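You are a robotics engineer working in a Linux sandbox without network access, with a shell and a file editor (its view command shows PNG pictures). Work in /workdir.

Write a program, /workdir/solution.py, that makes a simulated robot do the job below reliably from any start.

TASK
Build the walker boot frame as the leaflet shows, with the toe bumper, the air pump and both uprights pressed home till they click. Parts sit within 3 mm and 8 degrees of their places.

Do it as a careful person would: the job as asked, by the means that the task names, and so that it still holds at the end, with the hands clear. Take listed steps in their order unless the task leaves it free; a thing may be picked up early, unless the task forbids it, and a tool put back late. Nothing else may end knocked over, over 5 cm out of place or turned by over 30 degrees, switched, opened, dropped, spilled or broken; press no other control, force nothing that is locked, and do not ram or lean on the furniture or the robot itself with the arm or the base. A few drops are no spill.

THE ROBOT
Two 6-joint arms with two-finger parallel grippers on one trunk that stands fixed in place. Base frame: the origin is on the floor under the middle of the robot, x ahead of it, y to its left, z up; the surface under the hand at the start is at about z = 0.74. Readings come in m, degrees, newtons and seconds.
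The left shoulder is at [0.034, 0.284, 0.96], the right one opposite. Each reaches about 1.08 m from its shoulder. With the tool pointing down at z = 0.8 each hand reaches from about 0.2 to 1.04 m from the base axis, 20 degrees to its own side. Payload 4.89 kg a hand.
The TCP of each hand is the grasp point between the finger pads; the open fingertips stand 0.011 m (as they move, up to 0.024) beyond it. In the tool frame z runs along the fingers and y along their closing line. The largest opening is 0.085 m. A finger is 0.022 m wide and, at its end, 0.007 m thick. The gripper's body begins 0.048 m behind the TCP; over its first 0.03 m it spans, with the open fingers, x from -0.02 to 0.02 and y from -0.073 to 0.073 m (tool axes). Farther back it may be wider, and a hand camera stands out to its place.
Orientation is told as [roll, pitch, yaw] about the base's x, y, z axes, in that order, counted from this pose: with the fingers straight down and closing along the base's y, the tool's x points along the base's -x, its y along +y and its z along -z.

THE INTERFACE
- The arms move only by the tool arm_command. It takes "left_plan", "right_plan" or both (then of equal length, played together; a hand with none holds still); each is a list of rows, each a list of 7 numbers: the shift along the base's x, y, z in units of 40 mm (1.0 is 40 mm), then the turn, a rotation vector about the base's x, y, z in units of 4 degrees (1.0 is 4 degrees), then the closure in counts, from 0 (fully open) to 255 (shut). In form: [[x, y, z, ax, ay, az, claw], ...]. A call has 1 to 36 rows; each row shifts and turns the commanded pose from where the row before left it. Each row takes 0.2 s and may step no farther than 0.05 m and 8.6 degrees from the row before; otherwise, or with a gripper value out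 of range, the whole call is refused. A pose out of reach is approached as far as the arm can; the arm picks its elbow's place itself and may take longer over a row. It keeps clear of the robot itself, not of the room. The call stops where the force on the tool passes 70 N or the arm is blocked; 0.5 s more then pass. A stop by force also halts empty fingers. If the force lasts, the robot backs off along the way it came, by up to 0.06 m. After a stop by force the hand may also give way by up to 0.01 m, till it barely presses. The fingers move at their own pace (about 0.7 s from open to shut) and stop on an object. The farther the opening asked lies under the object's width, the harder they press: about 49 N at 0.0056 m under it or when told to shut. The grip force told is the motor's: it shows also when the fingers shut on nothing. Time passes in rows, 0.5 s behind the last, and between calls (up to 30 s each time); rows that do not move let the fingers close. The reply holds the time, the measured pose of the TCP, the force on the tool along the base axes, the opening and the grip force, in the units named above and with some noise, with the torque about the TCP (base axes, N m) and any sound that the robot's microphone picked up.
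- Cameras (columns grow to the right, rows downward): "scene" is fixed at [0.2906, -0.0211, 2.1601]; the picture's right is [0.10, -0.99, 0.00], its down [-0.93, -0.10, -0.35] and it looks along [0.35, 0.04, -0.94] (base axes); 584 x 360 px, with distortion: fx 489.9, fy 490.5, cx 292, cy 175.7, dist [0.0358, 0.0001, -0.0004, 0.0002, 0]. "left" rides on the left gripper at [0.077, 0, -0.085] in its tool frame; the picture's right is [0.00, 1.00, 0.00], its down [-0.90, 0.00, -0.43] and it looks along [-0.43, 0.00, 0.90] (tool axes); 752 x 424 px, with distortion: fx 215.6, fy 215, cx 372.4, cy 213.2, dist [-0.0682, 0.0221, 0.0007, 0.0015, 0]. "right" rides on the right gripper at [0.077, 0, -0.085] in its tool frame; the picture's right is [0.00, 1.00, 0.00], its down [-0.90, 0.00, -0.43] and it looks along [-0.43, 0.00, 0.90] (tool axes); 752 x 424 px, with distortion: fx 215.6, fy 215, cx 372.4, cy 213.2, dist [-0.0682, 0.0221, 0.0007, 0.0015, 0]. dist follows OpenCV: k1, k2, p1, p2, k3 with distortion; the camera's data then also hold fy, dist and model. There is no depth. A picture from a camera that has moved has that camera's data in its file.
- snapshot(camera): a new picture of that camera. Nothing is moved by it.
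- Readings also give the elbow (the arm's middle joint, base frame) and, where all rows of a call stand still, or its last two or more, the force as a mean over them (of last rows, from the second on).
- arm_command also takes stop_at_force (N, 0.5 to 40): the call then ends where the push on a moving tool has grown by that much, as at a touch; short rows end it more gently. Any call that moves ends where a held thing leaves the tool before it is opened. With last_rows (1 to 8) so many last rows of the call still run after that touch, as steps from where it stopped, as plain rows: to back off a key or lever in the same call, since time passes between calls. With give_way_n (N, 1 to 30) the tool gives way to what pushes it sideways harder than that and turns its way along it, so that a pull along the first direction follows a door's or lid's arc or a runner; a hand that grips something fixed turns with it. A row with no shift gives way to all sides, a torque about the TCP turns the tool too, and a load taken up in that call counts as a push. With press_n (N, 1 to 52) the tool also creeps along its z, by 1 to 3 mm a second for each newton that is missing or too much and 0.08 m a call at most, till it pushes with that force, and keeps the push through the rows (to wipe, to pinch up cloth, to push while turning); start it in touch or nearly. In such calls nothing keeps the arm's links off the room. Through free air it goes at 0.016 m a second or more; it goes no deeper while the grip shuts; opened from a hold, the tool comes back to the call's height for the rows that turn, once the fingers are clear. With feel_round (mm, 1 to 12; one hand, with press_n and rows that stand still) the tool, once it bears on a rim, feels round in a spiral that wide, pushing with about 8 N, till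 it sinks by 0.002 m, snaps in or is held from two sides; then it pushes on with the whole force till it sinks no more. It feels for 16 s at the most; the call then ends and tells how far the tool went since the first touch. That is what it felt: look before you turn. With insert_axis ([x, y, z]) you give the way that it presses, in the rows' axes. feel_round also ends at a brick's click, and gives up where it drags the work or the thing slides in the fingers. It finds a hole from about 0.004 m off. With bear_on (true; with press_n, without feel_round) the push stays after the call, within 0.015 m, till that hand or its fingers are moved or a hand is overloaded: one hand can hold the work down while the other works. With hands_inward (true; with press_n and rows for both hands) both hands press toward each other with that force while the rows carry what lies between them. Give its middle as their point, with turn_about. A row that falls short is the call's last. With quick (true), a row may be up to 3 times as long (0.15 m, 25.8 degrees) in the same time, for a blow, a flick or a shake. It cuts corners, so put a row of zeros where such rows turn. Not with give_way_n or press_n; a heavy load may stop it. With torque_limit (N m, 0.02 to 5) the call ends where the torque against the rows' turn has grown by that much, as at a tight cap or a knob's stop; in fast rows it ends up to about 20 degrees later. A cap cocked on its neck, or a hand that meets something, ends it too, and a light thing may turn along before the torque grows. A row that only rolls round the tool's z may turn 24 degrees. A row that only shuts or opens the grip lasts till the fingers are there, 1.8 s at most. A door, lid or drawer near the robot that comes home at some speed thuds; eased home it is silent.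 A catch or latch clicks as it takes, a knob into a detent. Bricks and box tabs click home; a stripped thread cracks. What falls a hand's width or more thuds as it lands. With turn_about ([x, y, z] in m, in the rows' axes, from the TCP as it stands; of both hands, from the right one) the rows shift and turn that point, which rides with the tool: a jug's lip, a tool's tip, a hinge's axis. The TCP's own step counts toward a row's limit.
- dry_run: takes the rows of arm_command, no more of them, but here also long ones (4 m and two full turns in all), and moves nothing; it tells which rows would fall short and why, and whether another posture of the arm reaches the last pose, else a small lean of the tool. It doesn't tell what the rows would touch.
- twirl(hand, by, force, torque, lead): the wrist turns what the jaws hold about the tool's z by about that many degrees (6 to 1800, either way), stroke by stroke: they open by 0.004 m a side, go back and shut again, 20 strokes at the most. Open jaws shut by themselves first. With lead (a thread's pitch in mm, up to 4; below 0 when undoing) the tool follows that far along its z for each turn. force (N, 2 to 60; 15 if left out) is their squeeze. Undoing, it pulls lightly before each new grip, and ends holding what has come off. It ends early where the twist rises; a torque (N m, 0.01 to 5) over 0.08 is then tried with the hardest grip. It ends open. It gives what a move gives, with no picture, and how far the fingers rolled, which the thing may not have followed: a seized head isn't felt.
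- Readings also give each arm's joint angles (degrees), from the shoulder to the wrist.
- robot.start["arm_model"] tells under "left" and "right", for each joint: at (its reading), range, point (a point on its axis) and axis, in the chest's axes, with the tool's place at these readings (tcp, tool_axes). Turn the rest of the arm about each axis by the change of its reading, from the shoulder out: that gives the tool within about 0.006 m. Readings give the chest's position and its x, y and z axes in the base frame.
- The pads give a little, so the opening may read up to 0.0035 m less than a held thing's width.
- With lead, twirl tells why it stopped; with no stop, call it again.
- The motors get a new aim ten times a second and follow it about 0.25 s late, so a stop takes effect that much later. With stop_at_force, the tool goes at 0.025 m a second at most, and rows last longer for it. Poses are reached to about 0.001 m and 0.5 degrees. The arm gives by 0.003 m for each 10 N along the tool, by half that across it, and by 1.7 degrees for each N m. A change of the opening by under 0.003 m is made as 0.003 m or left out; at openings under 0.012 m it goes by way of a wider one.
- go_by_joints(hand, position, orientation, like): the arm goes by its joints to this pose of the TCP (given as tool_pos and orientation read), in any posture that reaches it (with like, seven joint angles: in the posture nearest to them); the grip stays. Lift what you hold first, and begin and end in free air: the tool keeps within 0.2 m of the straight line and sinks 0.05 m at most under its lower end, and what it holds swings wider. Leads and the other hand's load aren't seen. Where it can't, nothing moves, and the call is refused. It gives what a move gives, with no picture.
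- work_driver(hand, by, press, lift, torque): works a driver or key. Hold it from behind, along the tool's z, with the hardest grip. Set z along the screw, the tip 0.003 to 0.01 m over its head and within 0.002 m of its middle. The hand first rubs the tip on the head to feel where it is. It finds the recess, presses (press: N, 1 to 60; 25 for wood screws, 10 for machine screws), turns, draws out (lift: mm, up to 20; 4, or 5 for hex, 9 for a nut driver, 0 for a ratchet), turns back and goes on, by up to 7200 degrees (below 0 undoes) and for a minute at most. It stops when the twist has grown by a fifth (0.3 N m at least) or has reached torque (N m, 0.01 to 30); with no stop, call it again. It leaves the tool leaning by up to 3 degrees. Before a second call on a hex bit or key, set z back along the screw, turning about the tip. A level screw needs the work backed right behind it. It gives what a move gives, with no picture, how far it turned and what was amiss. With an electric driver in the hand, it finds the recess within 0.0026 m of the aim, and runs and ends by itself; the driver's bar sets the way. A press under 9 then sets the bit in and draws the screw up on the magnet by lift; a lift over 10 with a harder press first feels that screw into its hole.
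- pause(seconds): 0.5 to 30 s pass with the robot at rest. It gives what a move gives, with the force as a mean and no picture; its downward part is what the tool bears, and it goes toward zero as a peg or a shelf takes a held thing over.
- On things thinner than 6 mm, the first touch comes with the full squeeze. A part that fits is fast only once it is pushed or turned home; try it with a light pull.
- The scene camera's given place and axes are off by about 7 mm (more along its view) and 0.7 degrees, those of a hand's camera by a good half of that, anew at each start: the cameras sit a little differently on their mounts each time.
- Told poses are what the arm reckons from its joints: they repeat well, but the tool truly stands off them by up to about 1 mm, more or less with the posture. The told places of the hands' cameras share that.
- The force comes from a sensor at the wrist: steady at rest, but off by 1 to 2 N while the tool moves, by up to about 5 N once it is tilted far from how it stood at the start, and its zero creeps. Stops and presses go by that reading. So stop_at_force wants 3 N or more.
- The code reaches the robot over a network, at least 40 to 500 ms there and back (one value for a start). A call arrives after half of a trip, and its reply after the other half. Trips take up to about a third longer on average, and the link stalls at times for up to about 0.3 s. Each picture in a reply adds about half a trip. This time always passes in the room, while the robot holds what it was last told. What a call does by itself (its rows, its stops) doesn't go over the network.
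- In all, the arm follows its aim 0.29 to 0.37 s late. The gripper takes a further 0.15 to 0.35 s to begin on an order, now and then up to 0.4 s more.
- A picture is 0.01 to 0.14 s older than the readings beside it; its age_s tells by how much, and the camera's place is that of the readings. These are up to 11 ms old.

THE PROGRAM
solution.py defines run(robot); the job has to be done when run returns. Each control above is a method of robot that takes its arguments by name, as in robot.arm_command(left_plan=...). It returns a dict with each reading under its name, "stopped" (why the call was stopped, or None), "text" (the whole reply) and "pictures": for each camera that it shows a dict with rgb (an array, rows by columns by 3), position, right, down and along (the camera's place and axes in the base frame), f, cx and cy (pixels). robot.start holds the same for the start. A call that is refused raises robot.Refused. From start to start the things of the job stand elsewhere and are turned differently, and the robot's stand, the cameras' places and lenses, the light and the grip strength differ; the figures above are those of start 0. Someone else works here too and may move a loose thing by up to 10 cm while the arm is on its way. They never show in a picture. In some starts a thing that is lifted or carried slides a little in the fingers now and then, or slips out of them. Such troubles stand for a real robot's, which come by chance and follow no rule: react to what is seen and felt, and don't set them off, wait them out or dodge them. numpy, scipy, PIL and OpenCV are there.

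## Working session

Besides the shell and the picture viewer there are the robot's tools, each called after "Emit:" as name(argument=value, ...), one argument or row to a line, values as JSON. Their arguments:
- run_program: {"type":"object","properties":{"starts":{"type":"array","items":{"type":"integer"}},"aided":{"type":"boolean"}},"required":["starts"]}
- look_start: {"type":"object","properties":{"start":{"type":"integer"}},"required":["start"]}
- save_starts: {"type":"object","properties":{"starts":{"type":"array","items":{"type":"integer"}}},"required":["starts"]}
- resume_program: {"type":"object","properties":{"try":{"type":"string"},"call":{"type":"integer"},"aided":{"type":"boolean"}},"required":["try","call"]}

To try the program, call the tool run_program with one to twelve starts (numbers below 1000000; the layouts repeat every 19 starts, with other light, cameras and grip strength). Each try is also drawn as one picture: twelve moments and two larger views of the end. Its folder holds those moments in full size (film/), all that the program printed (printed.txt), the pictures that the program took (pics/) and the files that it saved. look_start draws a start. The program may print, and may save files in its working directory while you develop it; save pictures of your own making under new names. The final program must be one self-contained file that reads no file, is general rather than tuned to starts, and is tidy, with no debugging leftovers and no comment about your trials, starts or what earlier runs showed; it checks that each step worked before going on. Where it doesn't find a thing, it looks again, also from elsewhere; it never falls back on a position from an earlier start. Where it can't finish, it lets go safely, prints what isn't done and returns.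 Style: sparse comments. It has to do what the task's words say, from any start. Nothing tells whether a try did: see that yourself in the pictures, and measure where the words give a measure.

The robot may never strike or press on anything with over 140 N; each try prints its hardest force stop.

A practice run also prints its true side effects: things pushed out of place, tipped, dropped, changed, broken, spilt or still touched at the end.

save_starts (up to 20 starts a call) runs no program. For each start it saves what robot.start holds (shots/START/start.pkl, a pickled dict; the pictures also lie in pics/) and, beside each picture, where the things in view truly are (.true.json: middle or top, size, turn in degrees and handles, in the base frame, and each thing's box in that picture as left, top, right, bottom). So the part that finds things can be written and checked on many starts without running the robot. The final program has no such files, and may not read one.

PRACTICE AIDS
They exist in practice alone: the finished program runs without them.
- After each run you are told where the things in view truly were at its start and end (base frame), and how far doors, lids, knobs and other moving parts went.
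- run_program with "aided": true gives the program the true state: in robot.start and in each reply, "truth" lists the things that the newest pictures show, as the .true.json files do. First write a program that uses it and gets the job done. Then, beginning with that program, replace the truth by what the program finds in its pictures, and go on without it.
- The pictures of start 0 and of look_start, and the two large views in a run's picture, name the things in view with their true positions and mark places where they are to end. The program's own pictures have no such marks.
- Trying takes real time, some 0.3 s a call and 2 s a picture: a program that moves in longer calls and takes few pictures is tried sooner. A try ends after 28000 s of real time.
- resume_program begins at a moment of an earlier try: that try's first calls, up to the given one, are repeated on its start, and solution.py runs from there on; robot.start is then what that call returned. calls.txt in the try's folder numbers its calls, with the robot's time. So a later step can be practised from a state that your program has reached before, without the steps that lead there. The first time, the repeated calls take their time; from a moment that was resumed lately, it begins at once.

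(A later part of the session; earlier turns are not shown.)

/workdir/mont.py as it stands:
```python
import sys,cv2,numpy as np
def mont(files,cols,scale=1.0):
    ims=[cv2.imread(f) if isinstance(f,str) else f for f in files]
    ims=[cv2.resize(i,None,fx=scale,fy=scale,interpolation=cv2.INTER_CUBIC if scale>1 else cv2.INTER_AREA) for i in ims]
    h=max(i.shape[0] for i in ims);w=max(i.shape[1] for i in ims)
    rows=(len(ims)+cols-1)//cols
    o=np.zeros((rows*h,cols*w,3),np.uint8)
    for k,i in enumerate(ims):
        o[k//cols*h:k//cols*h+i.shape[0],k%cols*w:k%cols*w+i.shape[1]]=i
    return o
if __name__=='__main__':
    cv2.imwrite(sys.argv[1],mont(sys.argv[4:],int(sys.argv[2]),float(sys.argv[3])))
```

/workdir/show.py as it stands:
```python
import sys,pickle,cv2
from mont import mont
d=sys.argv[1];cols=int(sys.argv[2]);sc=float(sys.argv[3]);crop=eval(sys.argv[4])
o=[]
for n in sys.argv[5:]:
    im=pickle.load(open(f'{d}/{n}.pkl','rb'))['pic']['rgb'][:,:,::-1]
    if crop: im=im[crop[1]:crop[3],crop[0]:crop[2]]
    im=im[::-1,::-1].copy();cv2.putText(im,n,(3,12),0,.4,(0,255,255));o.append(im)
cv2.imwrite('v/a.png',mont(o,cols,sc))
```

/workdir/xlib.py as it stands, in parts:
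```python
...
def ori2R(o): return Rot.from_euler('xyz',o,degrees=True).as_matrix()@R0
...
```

View /workdir/v/a.png

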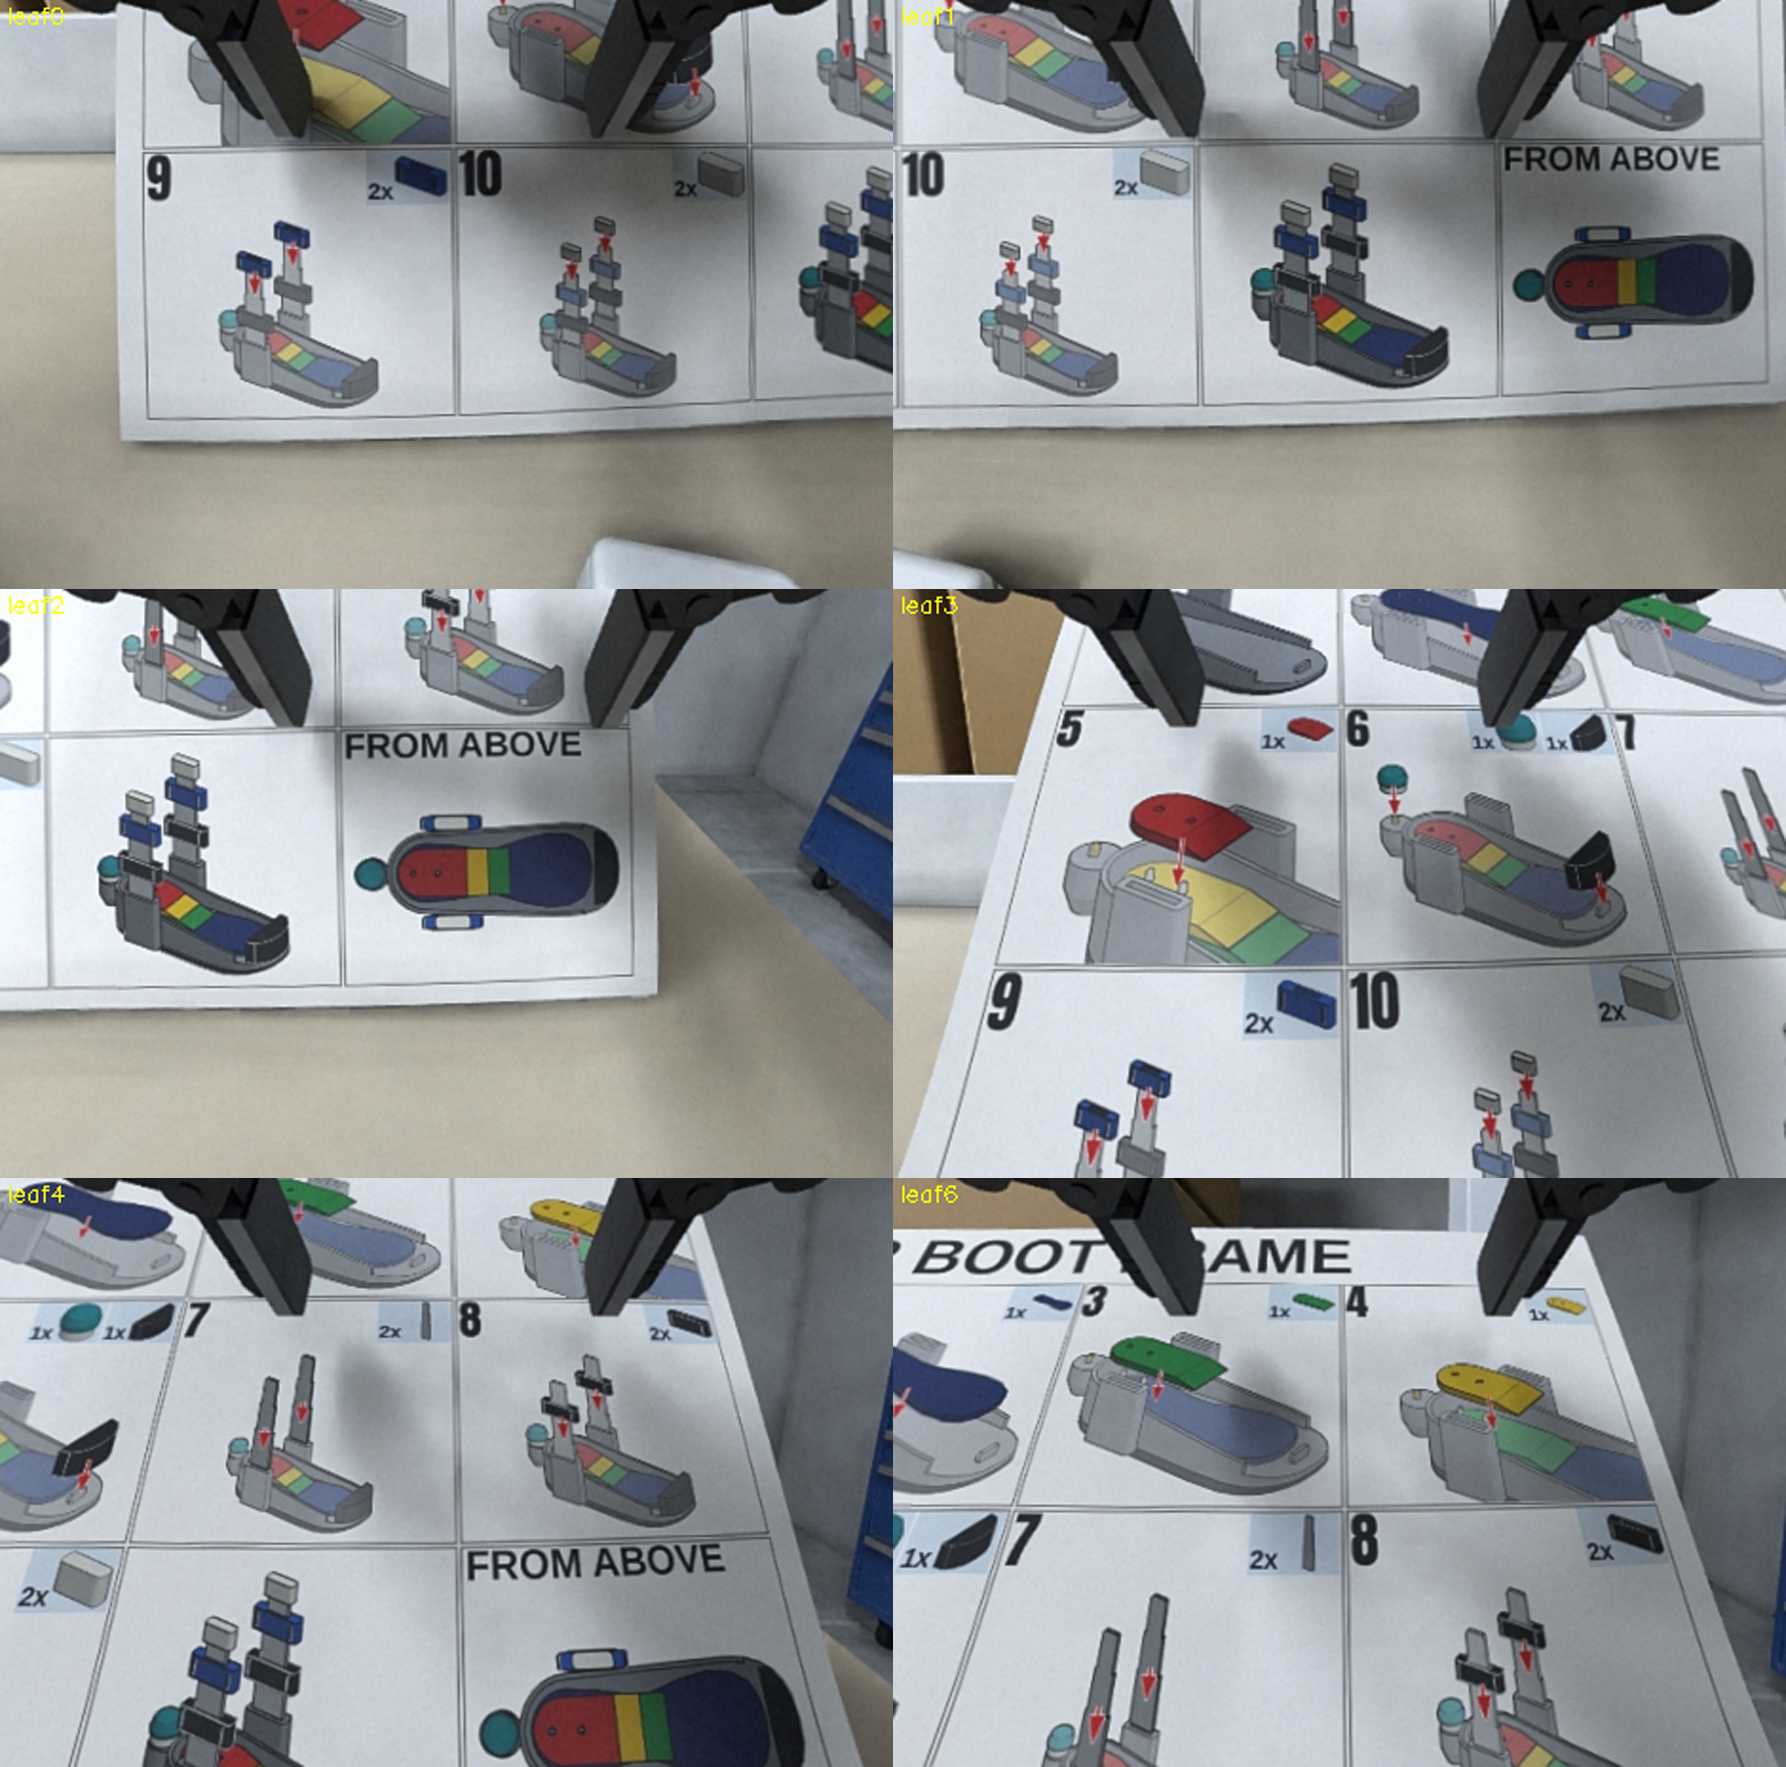

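```bash
cd /workdir; python3 show.py runs/003_start0 2 1.6 '(90,20,660,330)' heel0 heel3 heel7 heel10 shell2 toe2
```

```text
(no output)
```

View /workdir/v/a.png

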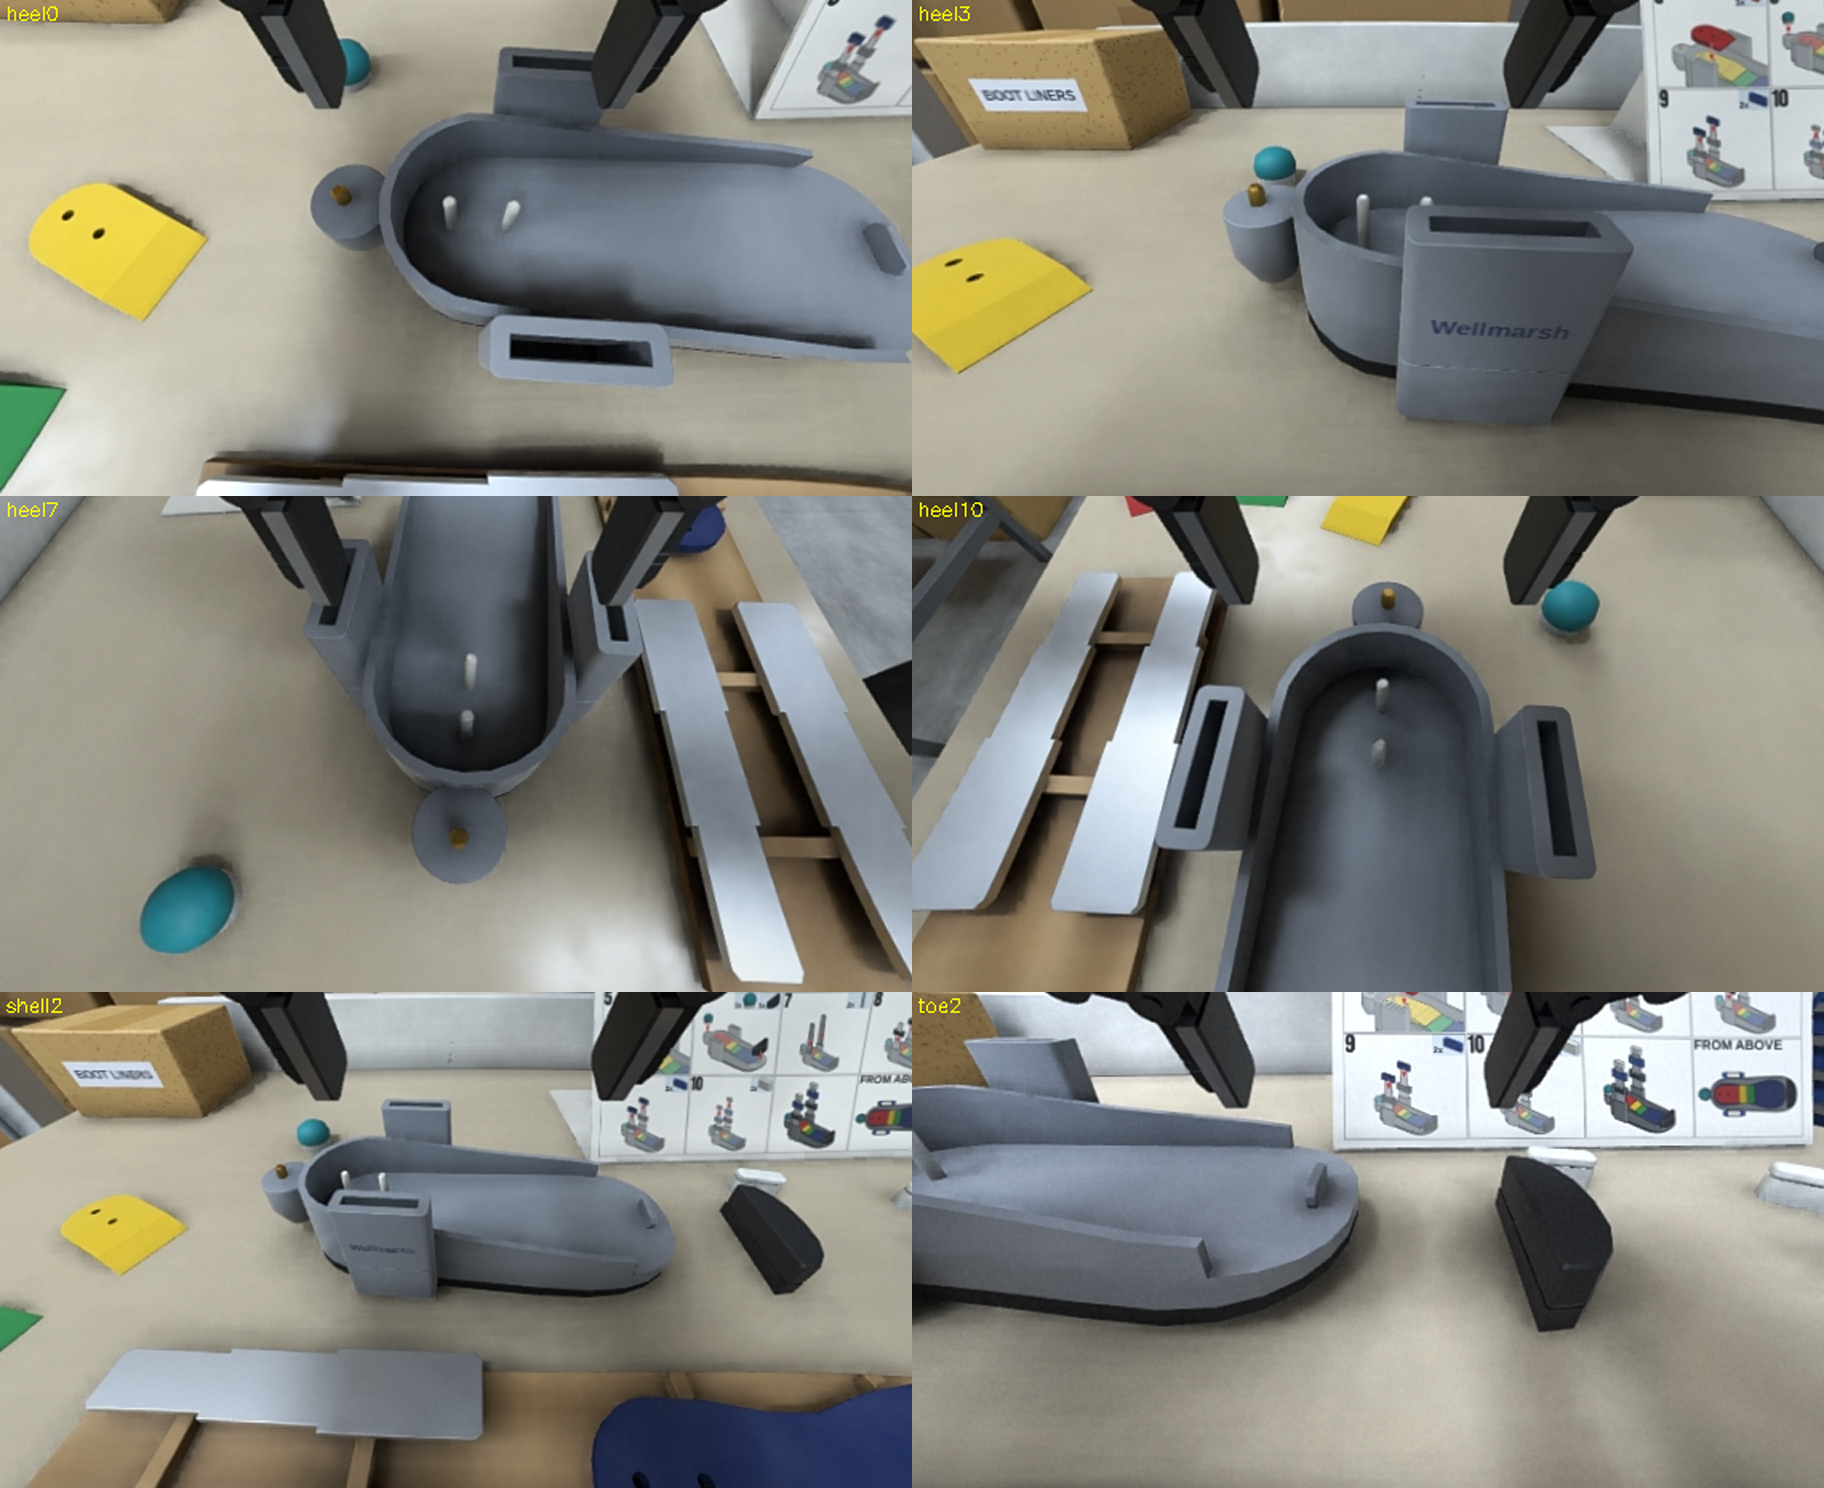

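```bash
cd /workdir; python3 show.py runs/003_start0 2 1.6 '(90,20,660,330)' guide0 guide3 guide2 wedge1 ins1 upr1
```

```text
(no output)
```

View /workdir/v/a.png

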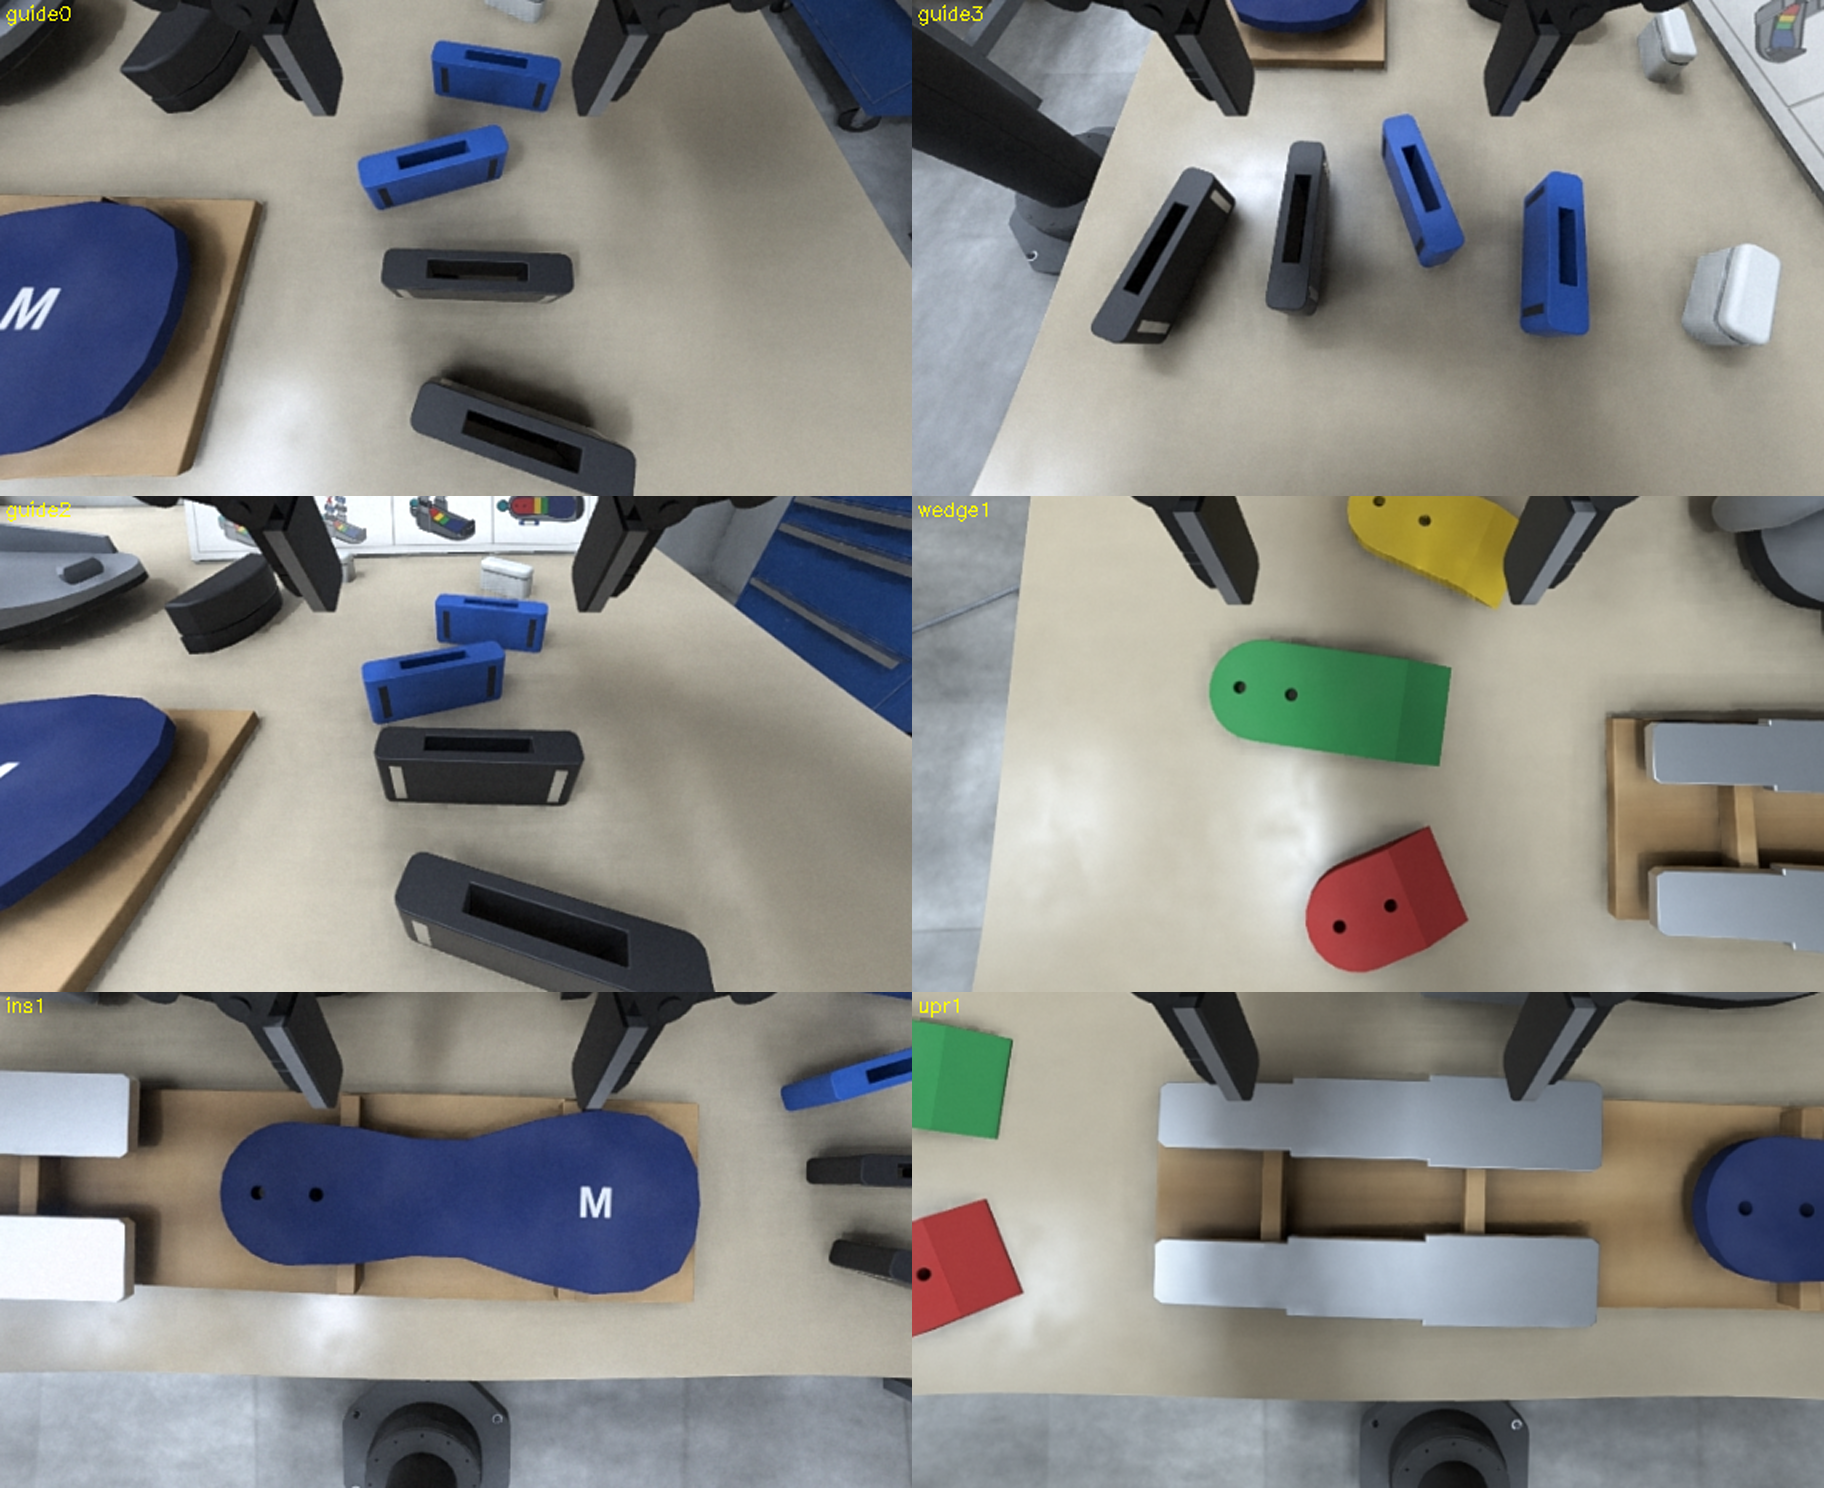

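```bash
cd /workdir
cat > dev.py <<'E'
import numpy as np,cv2,pickle,glob,os
from scipy.spatial.transform import Rotation as Rot
from scipy.optimize import least_squares
from scipy.ndimage import map_coordinates
from mont import mont
from xlib import ori2R
def load(d,pat='*'):
    o={}
    for f in sorted(glob.glob(f'{d}/{pat}.pkl')): o[os.path.basename(f)[:-4]]=pickle.load(open(f,'rb'))
    return o
def campose(pic,m):
    R=np.array([pic['right'],pic['down'],pic['along']]).T
    u,_,v=np.linalg.svd(R);R=u@v
    return np.array(pic['position'])+R@m[:3],R@Rot.from_rotvec(m[3:6]).as_matrix()
def proj(pic,m,P):
    c,R=campose(pic,m);q=(np.asarray(P)-c)@R
    x,y=q[...,0]/q[...,2],q[...,1]/q[...,2];k1,k2,p1,p2,k3=pic['dist']
    e=m[6:] if len(m)>6 else np.zeros(4)
    r=x*x+y*y;g=1+r*(k1+e[3]+r*k2)
    return np.stack([pic['cx']+e[1]+pic['f']*(1+e[0])*(x*g+2*p1*x*y+p2*(r+2*x*x)),pic['cy']+e[2]+pic['fy']*(1+e[0])*(y*g+2*p2*x*y+p1*(r+2*y*y))],-1)
def frame(x,y,yaw,z=0.74):
    T=np.eye(4);T[:3,:3]=Rot.from_euler('z',yaw,degrees=True).as_matrix();T[:3,3]=x,y,z;return T
def ap(T,P): return np.asarray(P)@T[:3,:3].T+T[:3,3]
def rect(pic,m,T,z,xr,yr,res,grid=10,plane='xy'):
    xs=np.arange(xr[0],xr[1],res);ys=np.arange(yr[1],yr[0],-res)
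    X,Y=np.meshgrid(xs,ys);Z=X*0+z
    P=ap(T,np.stack({'xy':[X,Y,Z],'xz':[X,Z,Y],'yz':[Z,X,Y]}[plane],-1)/1000)
    uv=proj(pic,m,P).astype(np.float32)
    im=cv2.remap(pic['rgb'][:,:,::-1],uv[...,0],uv[...,1],cv2.INTER_CUBIC)
    if grid:
        for x in range(int(np.ceil(xr[0]/grid))*grid,int(xr[1]),grid):
            u=int(round((x-xr[0])/res));cv2.putText(im,str(x),(u-8,10),0,.33,(0,255,255))
            for y in range(int(np.ceil(yr[0]/grid))*grid,int(yr[1]),grid):
                v=int(round((yr[1]-y)/res));cv2.drawMarker(im,(u,v),(0,0,255),0,4)
        for y in range(int(np.ceil(yr[0]/grid))*grid,int(yr[1]),grid): cv2.putText(im,str(y),(0,int((yr[1]-y)/res)+3),0,.33,(0,255,255))
    return im
E
cat > cal0.py <<'E'
from dev import *
V=load('runs/003_start0')
# told mount
for n in ['heel0','heel7','guide0','leaf4']:
    v=V[n];R=ori2R(v['ori']);p=v['pic'];print((R.T@(p['position']-np.array(v['pos']))).round(4),(R.T@p['along']).round(4),(R.T@p['right']).round(4))
# SIFT bundle adjustment on the leaflet
names=[n for n in V if n.startswith('leaf')]+['toe2','toe1','toe4','toe3']
T=np.eye(4);n=np.array([-.866,0,.5]);u=np.array([.5,0,.866]);Rz=Rot.from_euler('z',2,degrees=True).as_matrix()
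T[:3,:3]=Rz@np.array([np.cross(u,n),u,n]).T;T[:3,3]=[1.108,-0.256,0.873]
m=np.zeros(10)
ims=[rect(V[k]['pic'],m,T,0,(-220,220),(-160,160),.5,0) for k in names]
cv2.imwrite('v/a.png',mont(ims,4,.45))
sift=cv2.SIFT_create(3000)
K=[sift.detectAndCompute(cv2.cvtColor(i,cv2.COLOR_BGR2GRAY),None) for i in ims]
obs=[]
for i in range(len(names)):
    for j in range(i):
        ms=[a for a,b in cv2.BFMatcher().knnMatch(K[i][1],K[j][1],k=2) if a.distance<.7*b.distance]
        A=np.array([K[i][0][a.queryIdx].pt for a in ms]);B=np.array([K[j][0][a.trainIdx].pt for a in ms])
        if len(ms)<20: continue
        ok=np.linalg.norm(A-B,axis=1)<30;A=A[ok];B=B[ok]
        if len(A)<15: continue
        H,inl=cv2.findHomography(A,B,cv2.RANSAC,1.5);inl=inl.ravel()>0
        if inl.sum()<15: continue
        f=lambda Z,k:proj(V[k]['pic'],m,ap(T,np.c_[-220+(Z[:,0]-.25)*.5,160-(Z[:,1]-.25)*.5,0*Z[:,0]]/1000))
        obs.append((names[i],names[j],f(A[inl],names[i]),f(B[inl],names[j])))
print(len(obs),sum(len(o[2]) for o in obs))
def back(pic,m,uv,pl):
    e=m[6:];Kk=np.array([[pic['f']*(1+e[0]),0,pic['cx']+e[1]],[0,pic['fy']*(1+e[0]),pic['cy']+e[2]],[0,0,1]]);d=np.array(pic['dist'])+[e[3],0,0,0,0]
    xy=cv2.undistortPointsIter(uv[:,None],Kk,d,None,None,(3,30,1e-10))[:,0];c,R=campose(pic,m);r=np.c_[xy,np.ones(len(xy))]@R.T
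    N=T[:3,:3]@np.array([pl[0],pl[1],1]);o=T[:3,3]+T[:3,2]*pl[2]
    return c+r*(((o-c)@N)/(r@N))[:,None]
for nf in (6,10):
    def res(x):
        m=np.r_[x[3:],np.zeros(10-nf)]
        return np.concatenate([((back(V[a]['pic'],m,A,x)-back(V[b]['pic'],m,B,x))@T[:3,:2]).ravel()*1000 for a,b,A,B in obs])
    s=least_squares(res,np.zeros(3+nf),loss='soft_l1',f_scale=.2,x_scale='jac');print(s.x.round(4),np.median(abs(s.fun)),s.cost)
E
python3 cal0.py
```

```text
[ 0.0766  0.0004 -0.0847] [-4.298e-01  4.000e-04  9.029e-01] [-0.0017  1.     -0.0013]
[ 0.077   0.0002 -0.0845] [-4.294e-01 -7.000e-04  9.031e-01] [-2.2e-03  1.0e+00 -2.0e-04]
[ 0.0776 -0.0006 -0.0842] [-4.300e-01  8.000e-04  9.028e-01] [-0.0011  1.     -0.0014]
[ 0.0769 -0.0004 -0.0851] [-0.4296 -0.0017  0.903 ] [-1.9e-03  1.0e+00  9.0e-04]
20 2107
[ 0.002   0.0002  0.0204 -0.0013 -0.0038 -0.0046  0.0024  0.0036 -0.0028] 0.15210027840963453 94.19018837374993
[ 1.700e-03  9.000e-04  2.010e-02 -1.700e-03 -4.700e-03 -4.700e-03
  3.000e-03  3.300e-03 -2.100e-03  2.600e-03 -4.718e-01 -9.248e-01
  4.000e-04] 0.136673856098509 76.46862120597265
```

```bash
cd /workdir; cat > cal1.py <<'E'
from dev import *
V=load('runs/003_start0')
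for n,v in V.items():
    R=ori2R(v['ori']);p=v['pic'];d=p['position']-np.array(v['pos'])-R@[.077,0,-.085]
    a=np.arctan2(.43,.903)
    Rc=R@np.array([[0,1,0],[-np.cos(a),0,-np.sin(a)],[-np.sin(a),0,np.cos(a)]]).T
    print(n,v['ori'],(d*1000).round(1),(R.T@d*1000).round(1),Rot.from_matrix(campose(p,np.zeros(6))[1]@Rc.T).as_rotvec(degrees=True).round(2))
E
python3 cal1.py | awk 'NR%2==0'
```

```text
guide1 [0.0, 20.0, 0.2] [-0.8 -0.2 -0.5] [ 0.6 -0.2  0.8] [ 0.09  0.03 -0.16]
guide3 [-0.1, 0.0, 90.0] [-1.  -0.4 -0.5] [0.4 1.  0.5] [ 0.06 -0.03 -0.13]
guide5 [-0.4, 0.1, -178.5] [-0.8 -0.3 -0.4] [-0.8  0.3  0.4] [ 0.07  0.01 -0.04]
heel10 [0.0, 0.0, 89.8] [ 0.4  0.6 -0.6] [-0.6 -0.4  0.6] [ 0.14  0.06 -0.09]
heel12 [4.2, -0.9, 169.5] [-0.   0.5 -0.5] [-0.1 -0.5  0.4] [ 0.11  0.07 -0.04]
heel3 [0.1, -35.3, 0.4] [ 0.7 -0.1 -0.2] [-0.4 -0.1  0.5] [ 0.11 -0.01 -0.1 ]
heel5 [25.1, -10.2, -0.3] [ 0.8  0.3 -0.2] [-0.7  0.1  0.4] [ 0.12  0.01 -0.08]
heel7 [0.1, -0.2, -90.2] [ 0.2  0.  -0.5] [0.  0.2 0.5] [ 0.03 -0.02 -0.13]
heel9 [0.0, 0.0, 60.1] [ 0.6  0.1 -0.6] [-0.3 -0.5  0.6] [ 0.15  0.01 -0.03]
ins1 [0.2, 25.1, 0.2] [-0.9 -0.1 -0.6] [ 0.6 -0.1  1. ] [ 0.08 -0.01 -0.08]
ins3 [0.0, 0.2, 89.8] [-0.6 -0.1 -0.9] [0.1 0.6 0.9] [ 0.16 -0.01 -0.11]
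leaf0 [-0.2, -35.0, 0.1] [-0.3 -0.3 -0.8] [ 0.7 -0.3  0.5] [ 0.11 -0.06 -0.11]
leaf2 [0.2, -35.1, -0.1] [-0.2 -0.6 -0.3] [ 0.3 -0.6  0.1] [ 0.06 -0.03 -0.13]
leaf4 [-0.2, -55.1, 0.2] [-0.  -0.4  0.1] [-0.1 -0.4 -0.1] [ 0.06  0.02 -0.11]
leaf6 [-0.2, -60.0, 0.1] [ 0.  -0.3 -0.2] [ 0.2 -0.3  0.1] [ 0.11 -0.03 -0.03]
pump1 [-1.3, 0.0, 175.6] [ 0.2  0.2 -0.4] [ 0.2 -0.2  0.4] [ 0.1   0.02 -0.06]
shell2 [0.0, -25.3, -0.1] [ 0.8  0.2 -0.3] [-0.6  0.2  0.7] [ 0.13  0.03 -0.07]
toe1 [0.1, -20.1, 0.0] [-0.3 -0.3 -0.3] [ 0.4 -0.3  0.1] [ 0.11 -0.02 -0.12]
toe3 [-0.1, -0.1, 89.7] [-0.6 -0.3 -0.8] [0.3 0.6 0.8] [ 0.08  0.02 -0.03]
toe5 [0.0, 0.3, -60.3] [-0.6 -0.2 -0.5] [ 0.1 -0.6  0.5] [ 0.02  0.01 -0.13]
upr0 [0.0, 0.2, -0.3] [ 0.4  0.3 -0.7] [-0.4  0.3  0.7] [ 0.08 -0.03 -0.09]
upr2 [0.0, -24.9, 0.1] [ 0.7 -0.  -0.4] [-0.5 -0.   0.7] [ 0.1  -0.04 -0.08]
upr4 [0.0, -0.1, 176.6] [-0.2  0.2 -0.6] [-0.2 -0.2  0.6] [ 0.06 -0.01 -0.05]
wedge0 [0.1, 0.1, -0.4] [ 0.6  0.4 -0.5] [-0.5  0.4  0.5] [ 0.05 -0.04 -0.04]
wedge2 [0.1, -0.2, 90.1] [ 0.   0.3 -0.6] [-0.3 -0.   0.6] [ 0.08  0.01 -0.11]
wedge4 [0.2, -0.1, 159.8] [ 0.3  0.1 -0.5] [ 0.3 -0.2  0.5] [ 0.1   0.05 -0.1 ]
```

```bash
cd /workdir; cat > cal2.py <<'E'
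from dev import *
V=load('runs/003_start0')
W={'g':(frame(.802,.469,-98),137),'y':(frame(.906,.406,-115),110),'r':(frame(.688,.439,-67),84)}
pts=[ap(T,[(-L/2+a)/1000,0,.009]) for T,L in W.values() for a in (17,47)]
TI=frame(.726,-.091,-91);pts+=[ap(TI,[(-121+a)/1000,0,.026]) for a in (19,49)]
def blob(im,uv,r):
    g=im.max(2).astype(float);u,v=np.round(uv).astype(int);R=int(r*2.2)+3
    if u<R or v<R or u>751-R or v>423-R: return
    w=g[v-R:v+R+1,u-R:u+R+1];ys,xs=np.mgrid[-R:R+1,-R:R+1]
    s=cv2.GaussianBlur(w,(0,0),r/2);s[np.hypot(xs,ys)>r*2]=999;j,i=np.unravel_index(s.argmin(),s.shape);u+=i-R;v+=j-R
    if u<R or v<R or u>751-R or v>423-R: return
    w=g[v-R:v+R+1,u-R:u+R+1];d=np.hypot(xs,ys);ring=w[(d>r*1.5)&(d<r*2.1)];bg=np.median(ring);lo=w[d<r*.6].mean()
    if bg-lo<25 or ring.std()>.15*bg: return
    k=np.clip((bg-w)/(bg-lo)*2-.5,0,1)*(d<r*1.6)
    return np.array([u+(k*xs).sum()/k.sum(),v+(k*ys).sum()/k.sum()])
for h,m0 in (('left',np.zeros(10)),('right',np.r_[-.0013,-.0038,-.0046,.0024,.0036,-.0028,0,0,0,0])):
  for it in range(2):
    obs=[]
    for n,v in V.items():
        if v['h']!=h: continue
        p=v['pic']
        for k,P in enumerate(pts):
            d=(P-p['position'])@p['along']
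            if d<.05 or (p['position'][2]-P[2])/np.linalg.norm(P-p['position'])<.6: continue
            b=blob(p['rgb'],proj(p,m0,P),215*.0035/d)
            if b is not None: obs.append((p,k,b))
    def res(x):
        P=x[10:].reshape(-1,3)
        return np.r_[np.concatenate([proj(p,x[:10],P[k])-b for p,k,b in obs]),(P-pts).ravel()*100,x[6:10]*[20,.1,.1,30]]
    s=least_squares(res,np.r_[m0,np.ravel(pts)],loss='cauchy',f_scale=.3,x_scale='jac');m0=s.x[:10]
    print(h,len(obs),np.bincount([o[1] for o in obs]),m0.round(4).tolist(),np.median(abs(s.fun)).round(3))
  P=s.x[10:].reshape(-1,3);print(P.round(4),np.linalg.norm(P[::2]-P[1::2],axis=1))
E
python3 cal2.py
```

```text
left 59 [5 5 7 8 9 9 9 7] [0.0021, -0.0053, 0.0032, -0.003, 0.0044, -0.0008, -0.0016, -1.1118, -0.3985, 0.0033] 0.065
left 68 [7 9 8 9 9 9 9 8] [0.002, -0.0052, 0.0034, -0.0022, 0.0046, -0.001, -0.0013, -1.2199, -0.5388, 0.0026] 0.059
[[ 0.8093  0.5199  0.7487]
 [ 0.8053  0.4901  0.7488]
 [ 0.9222  0.4407  0.7487]
 [ 0.9095  0.4135  0.7489]
 [ 0.6788  0.4614  0.7491]
 [ 0.6903  0.4337  0.749 ]
 [ 0.7287  0.0107  0.7657]
 [ 0.7279 -0.0192  0.7656]] [0.0300874  0.03006917 0.02991874 0.02992949]
right 12 [0 0 0 0 0 0 5 7] [-0.0011, -0.0044, -0.0054, 0.0027, 0.0011, -0.0011, 0.005, -0.8332, -0.6716, 0.002] 0.01
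right 12 [0 0 0 0 0 0 5 7] [-0.0011, -0.0044, -0.0054, 0.0027, 0.0011, -0.0011, 0.005, -0.8333, -0.6716, 0.002] 0.01
[[ 0.8092  0.52    0.749 ]
 [ 0.805   0.4903  0.749 ]
 [ 0.9221  0.4404  0.749 ]
 [ 0.9094  0.4133  0.749 ]
 [ 0.6782  0.462   0.749 ]
 [ 0.69    0.4344  0.749 ]
 [ 0.7277  0.0097  0.7651]
 [ 0.7269 -0.0203  0.7649]] [0.03       0.03       0.03       0.02999078]
```

```bash
cd /workdir; cat >> dev.py <<'E'
M0={'left':np.array([0.002,-0.0052,0.0034,-0.0022,0.0046,-0.001,-0.0013,-1.2199,-0.5388,0.0026]),'right':np.array([-.0017,-.0047,-.0047,.003,.0033,-.0021,.0026,-.47,-.92,.0004])}
E
cat > r1.py <<'E'
from dev import *
V=load('runs/003_start0');T=frame(.902,.089,-94)
r=lambda n,*a,**k:rect(V[n]['pic'],M0[V[n]['h']],T,*a,**k)
a=r('heel0',95,(-170,-10),(-80,80),.27);b=r('heel10',95,(-170,-10),(-80,80),.27);c=r('heel7',66,(-170,-10),(-80,80),.27)
d=r('toe0',22,(10,170),(-80,80),.27);e=r('heel3',0,(-170,-10),(-10,110),.27,plane='xz');f=r('toe2',0,(10,170),(-10,110),.27,plane='xz')
cv2.imwrite('v/a.png',mont([a,b,c,d,e,f],3))
E
python3 r1.py
```

```text
(no output)
```

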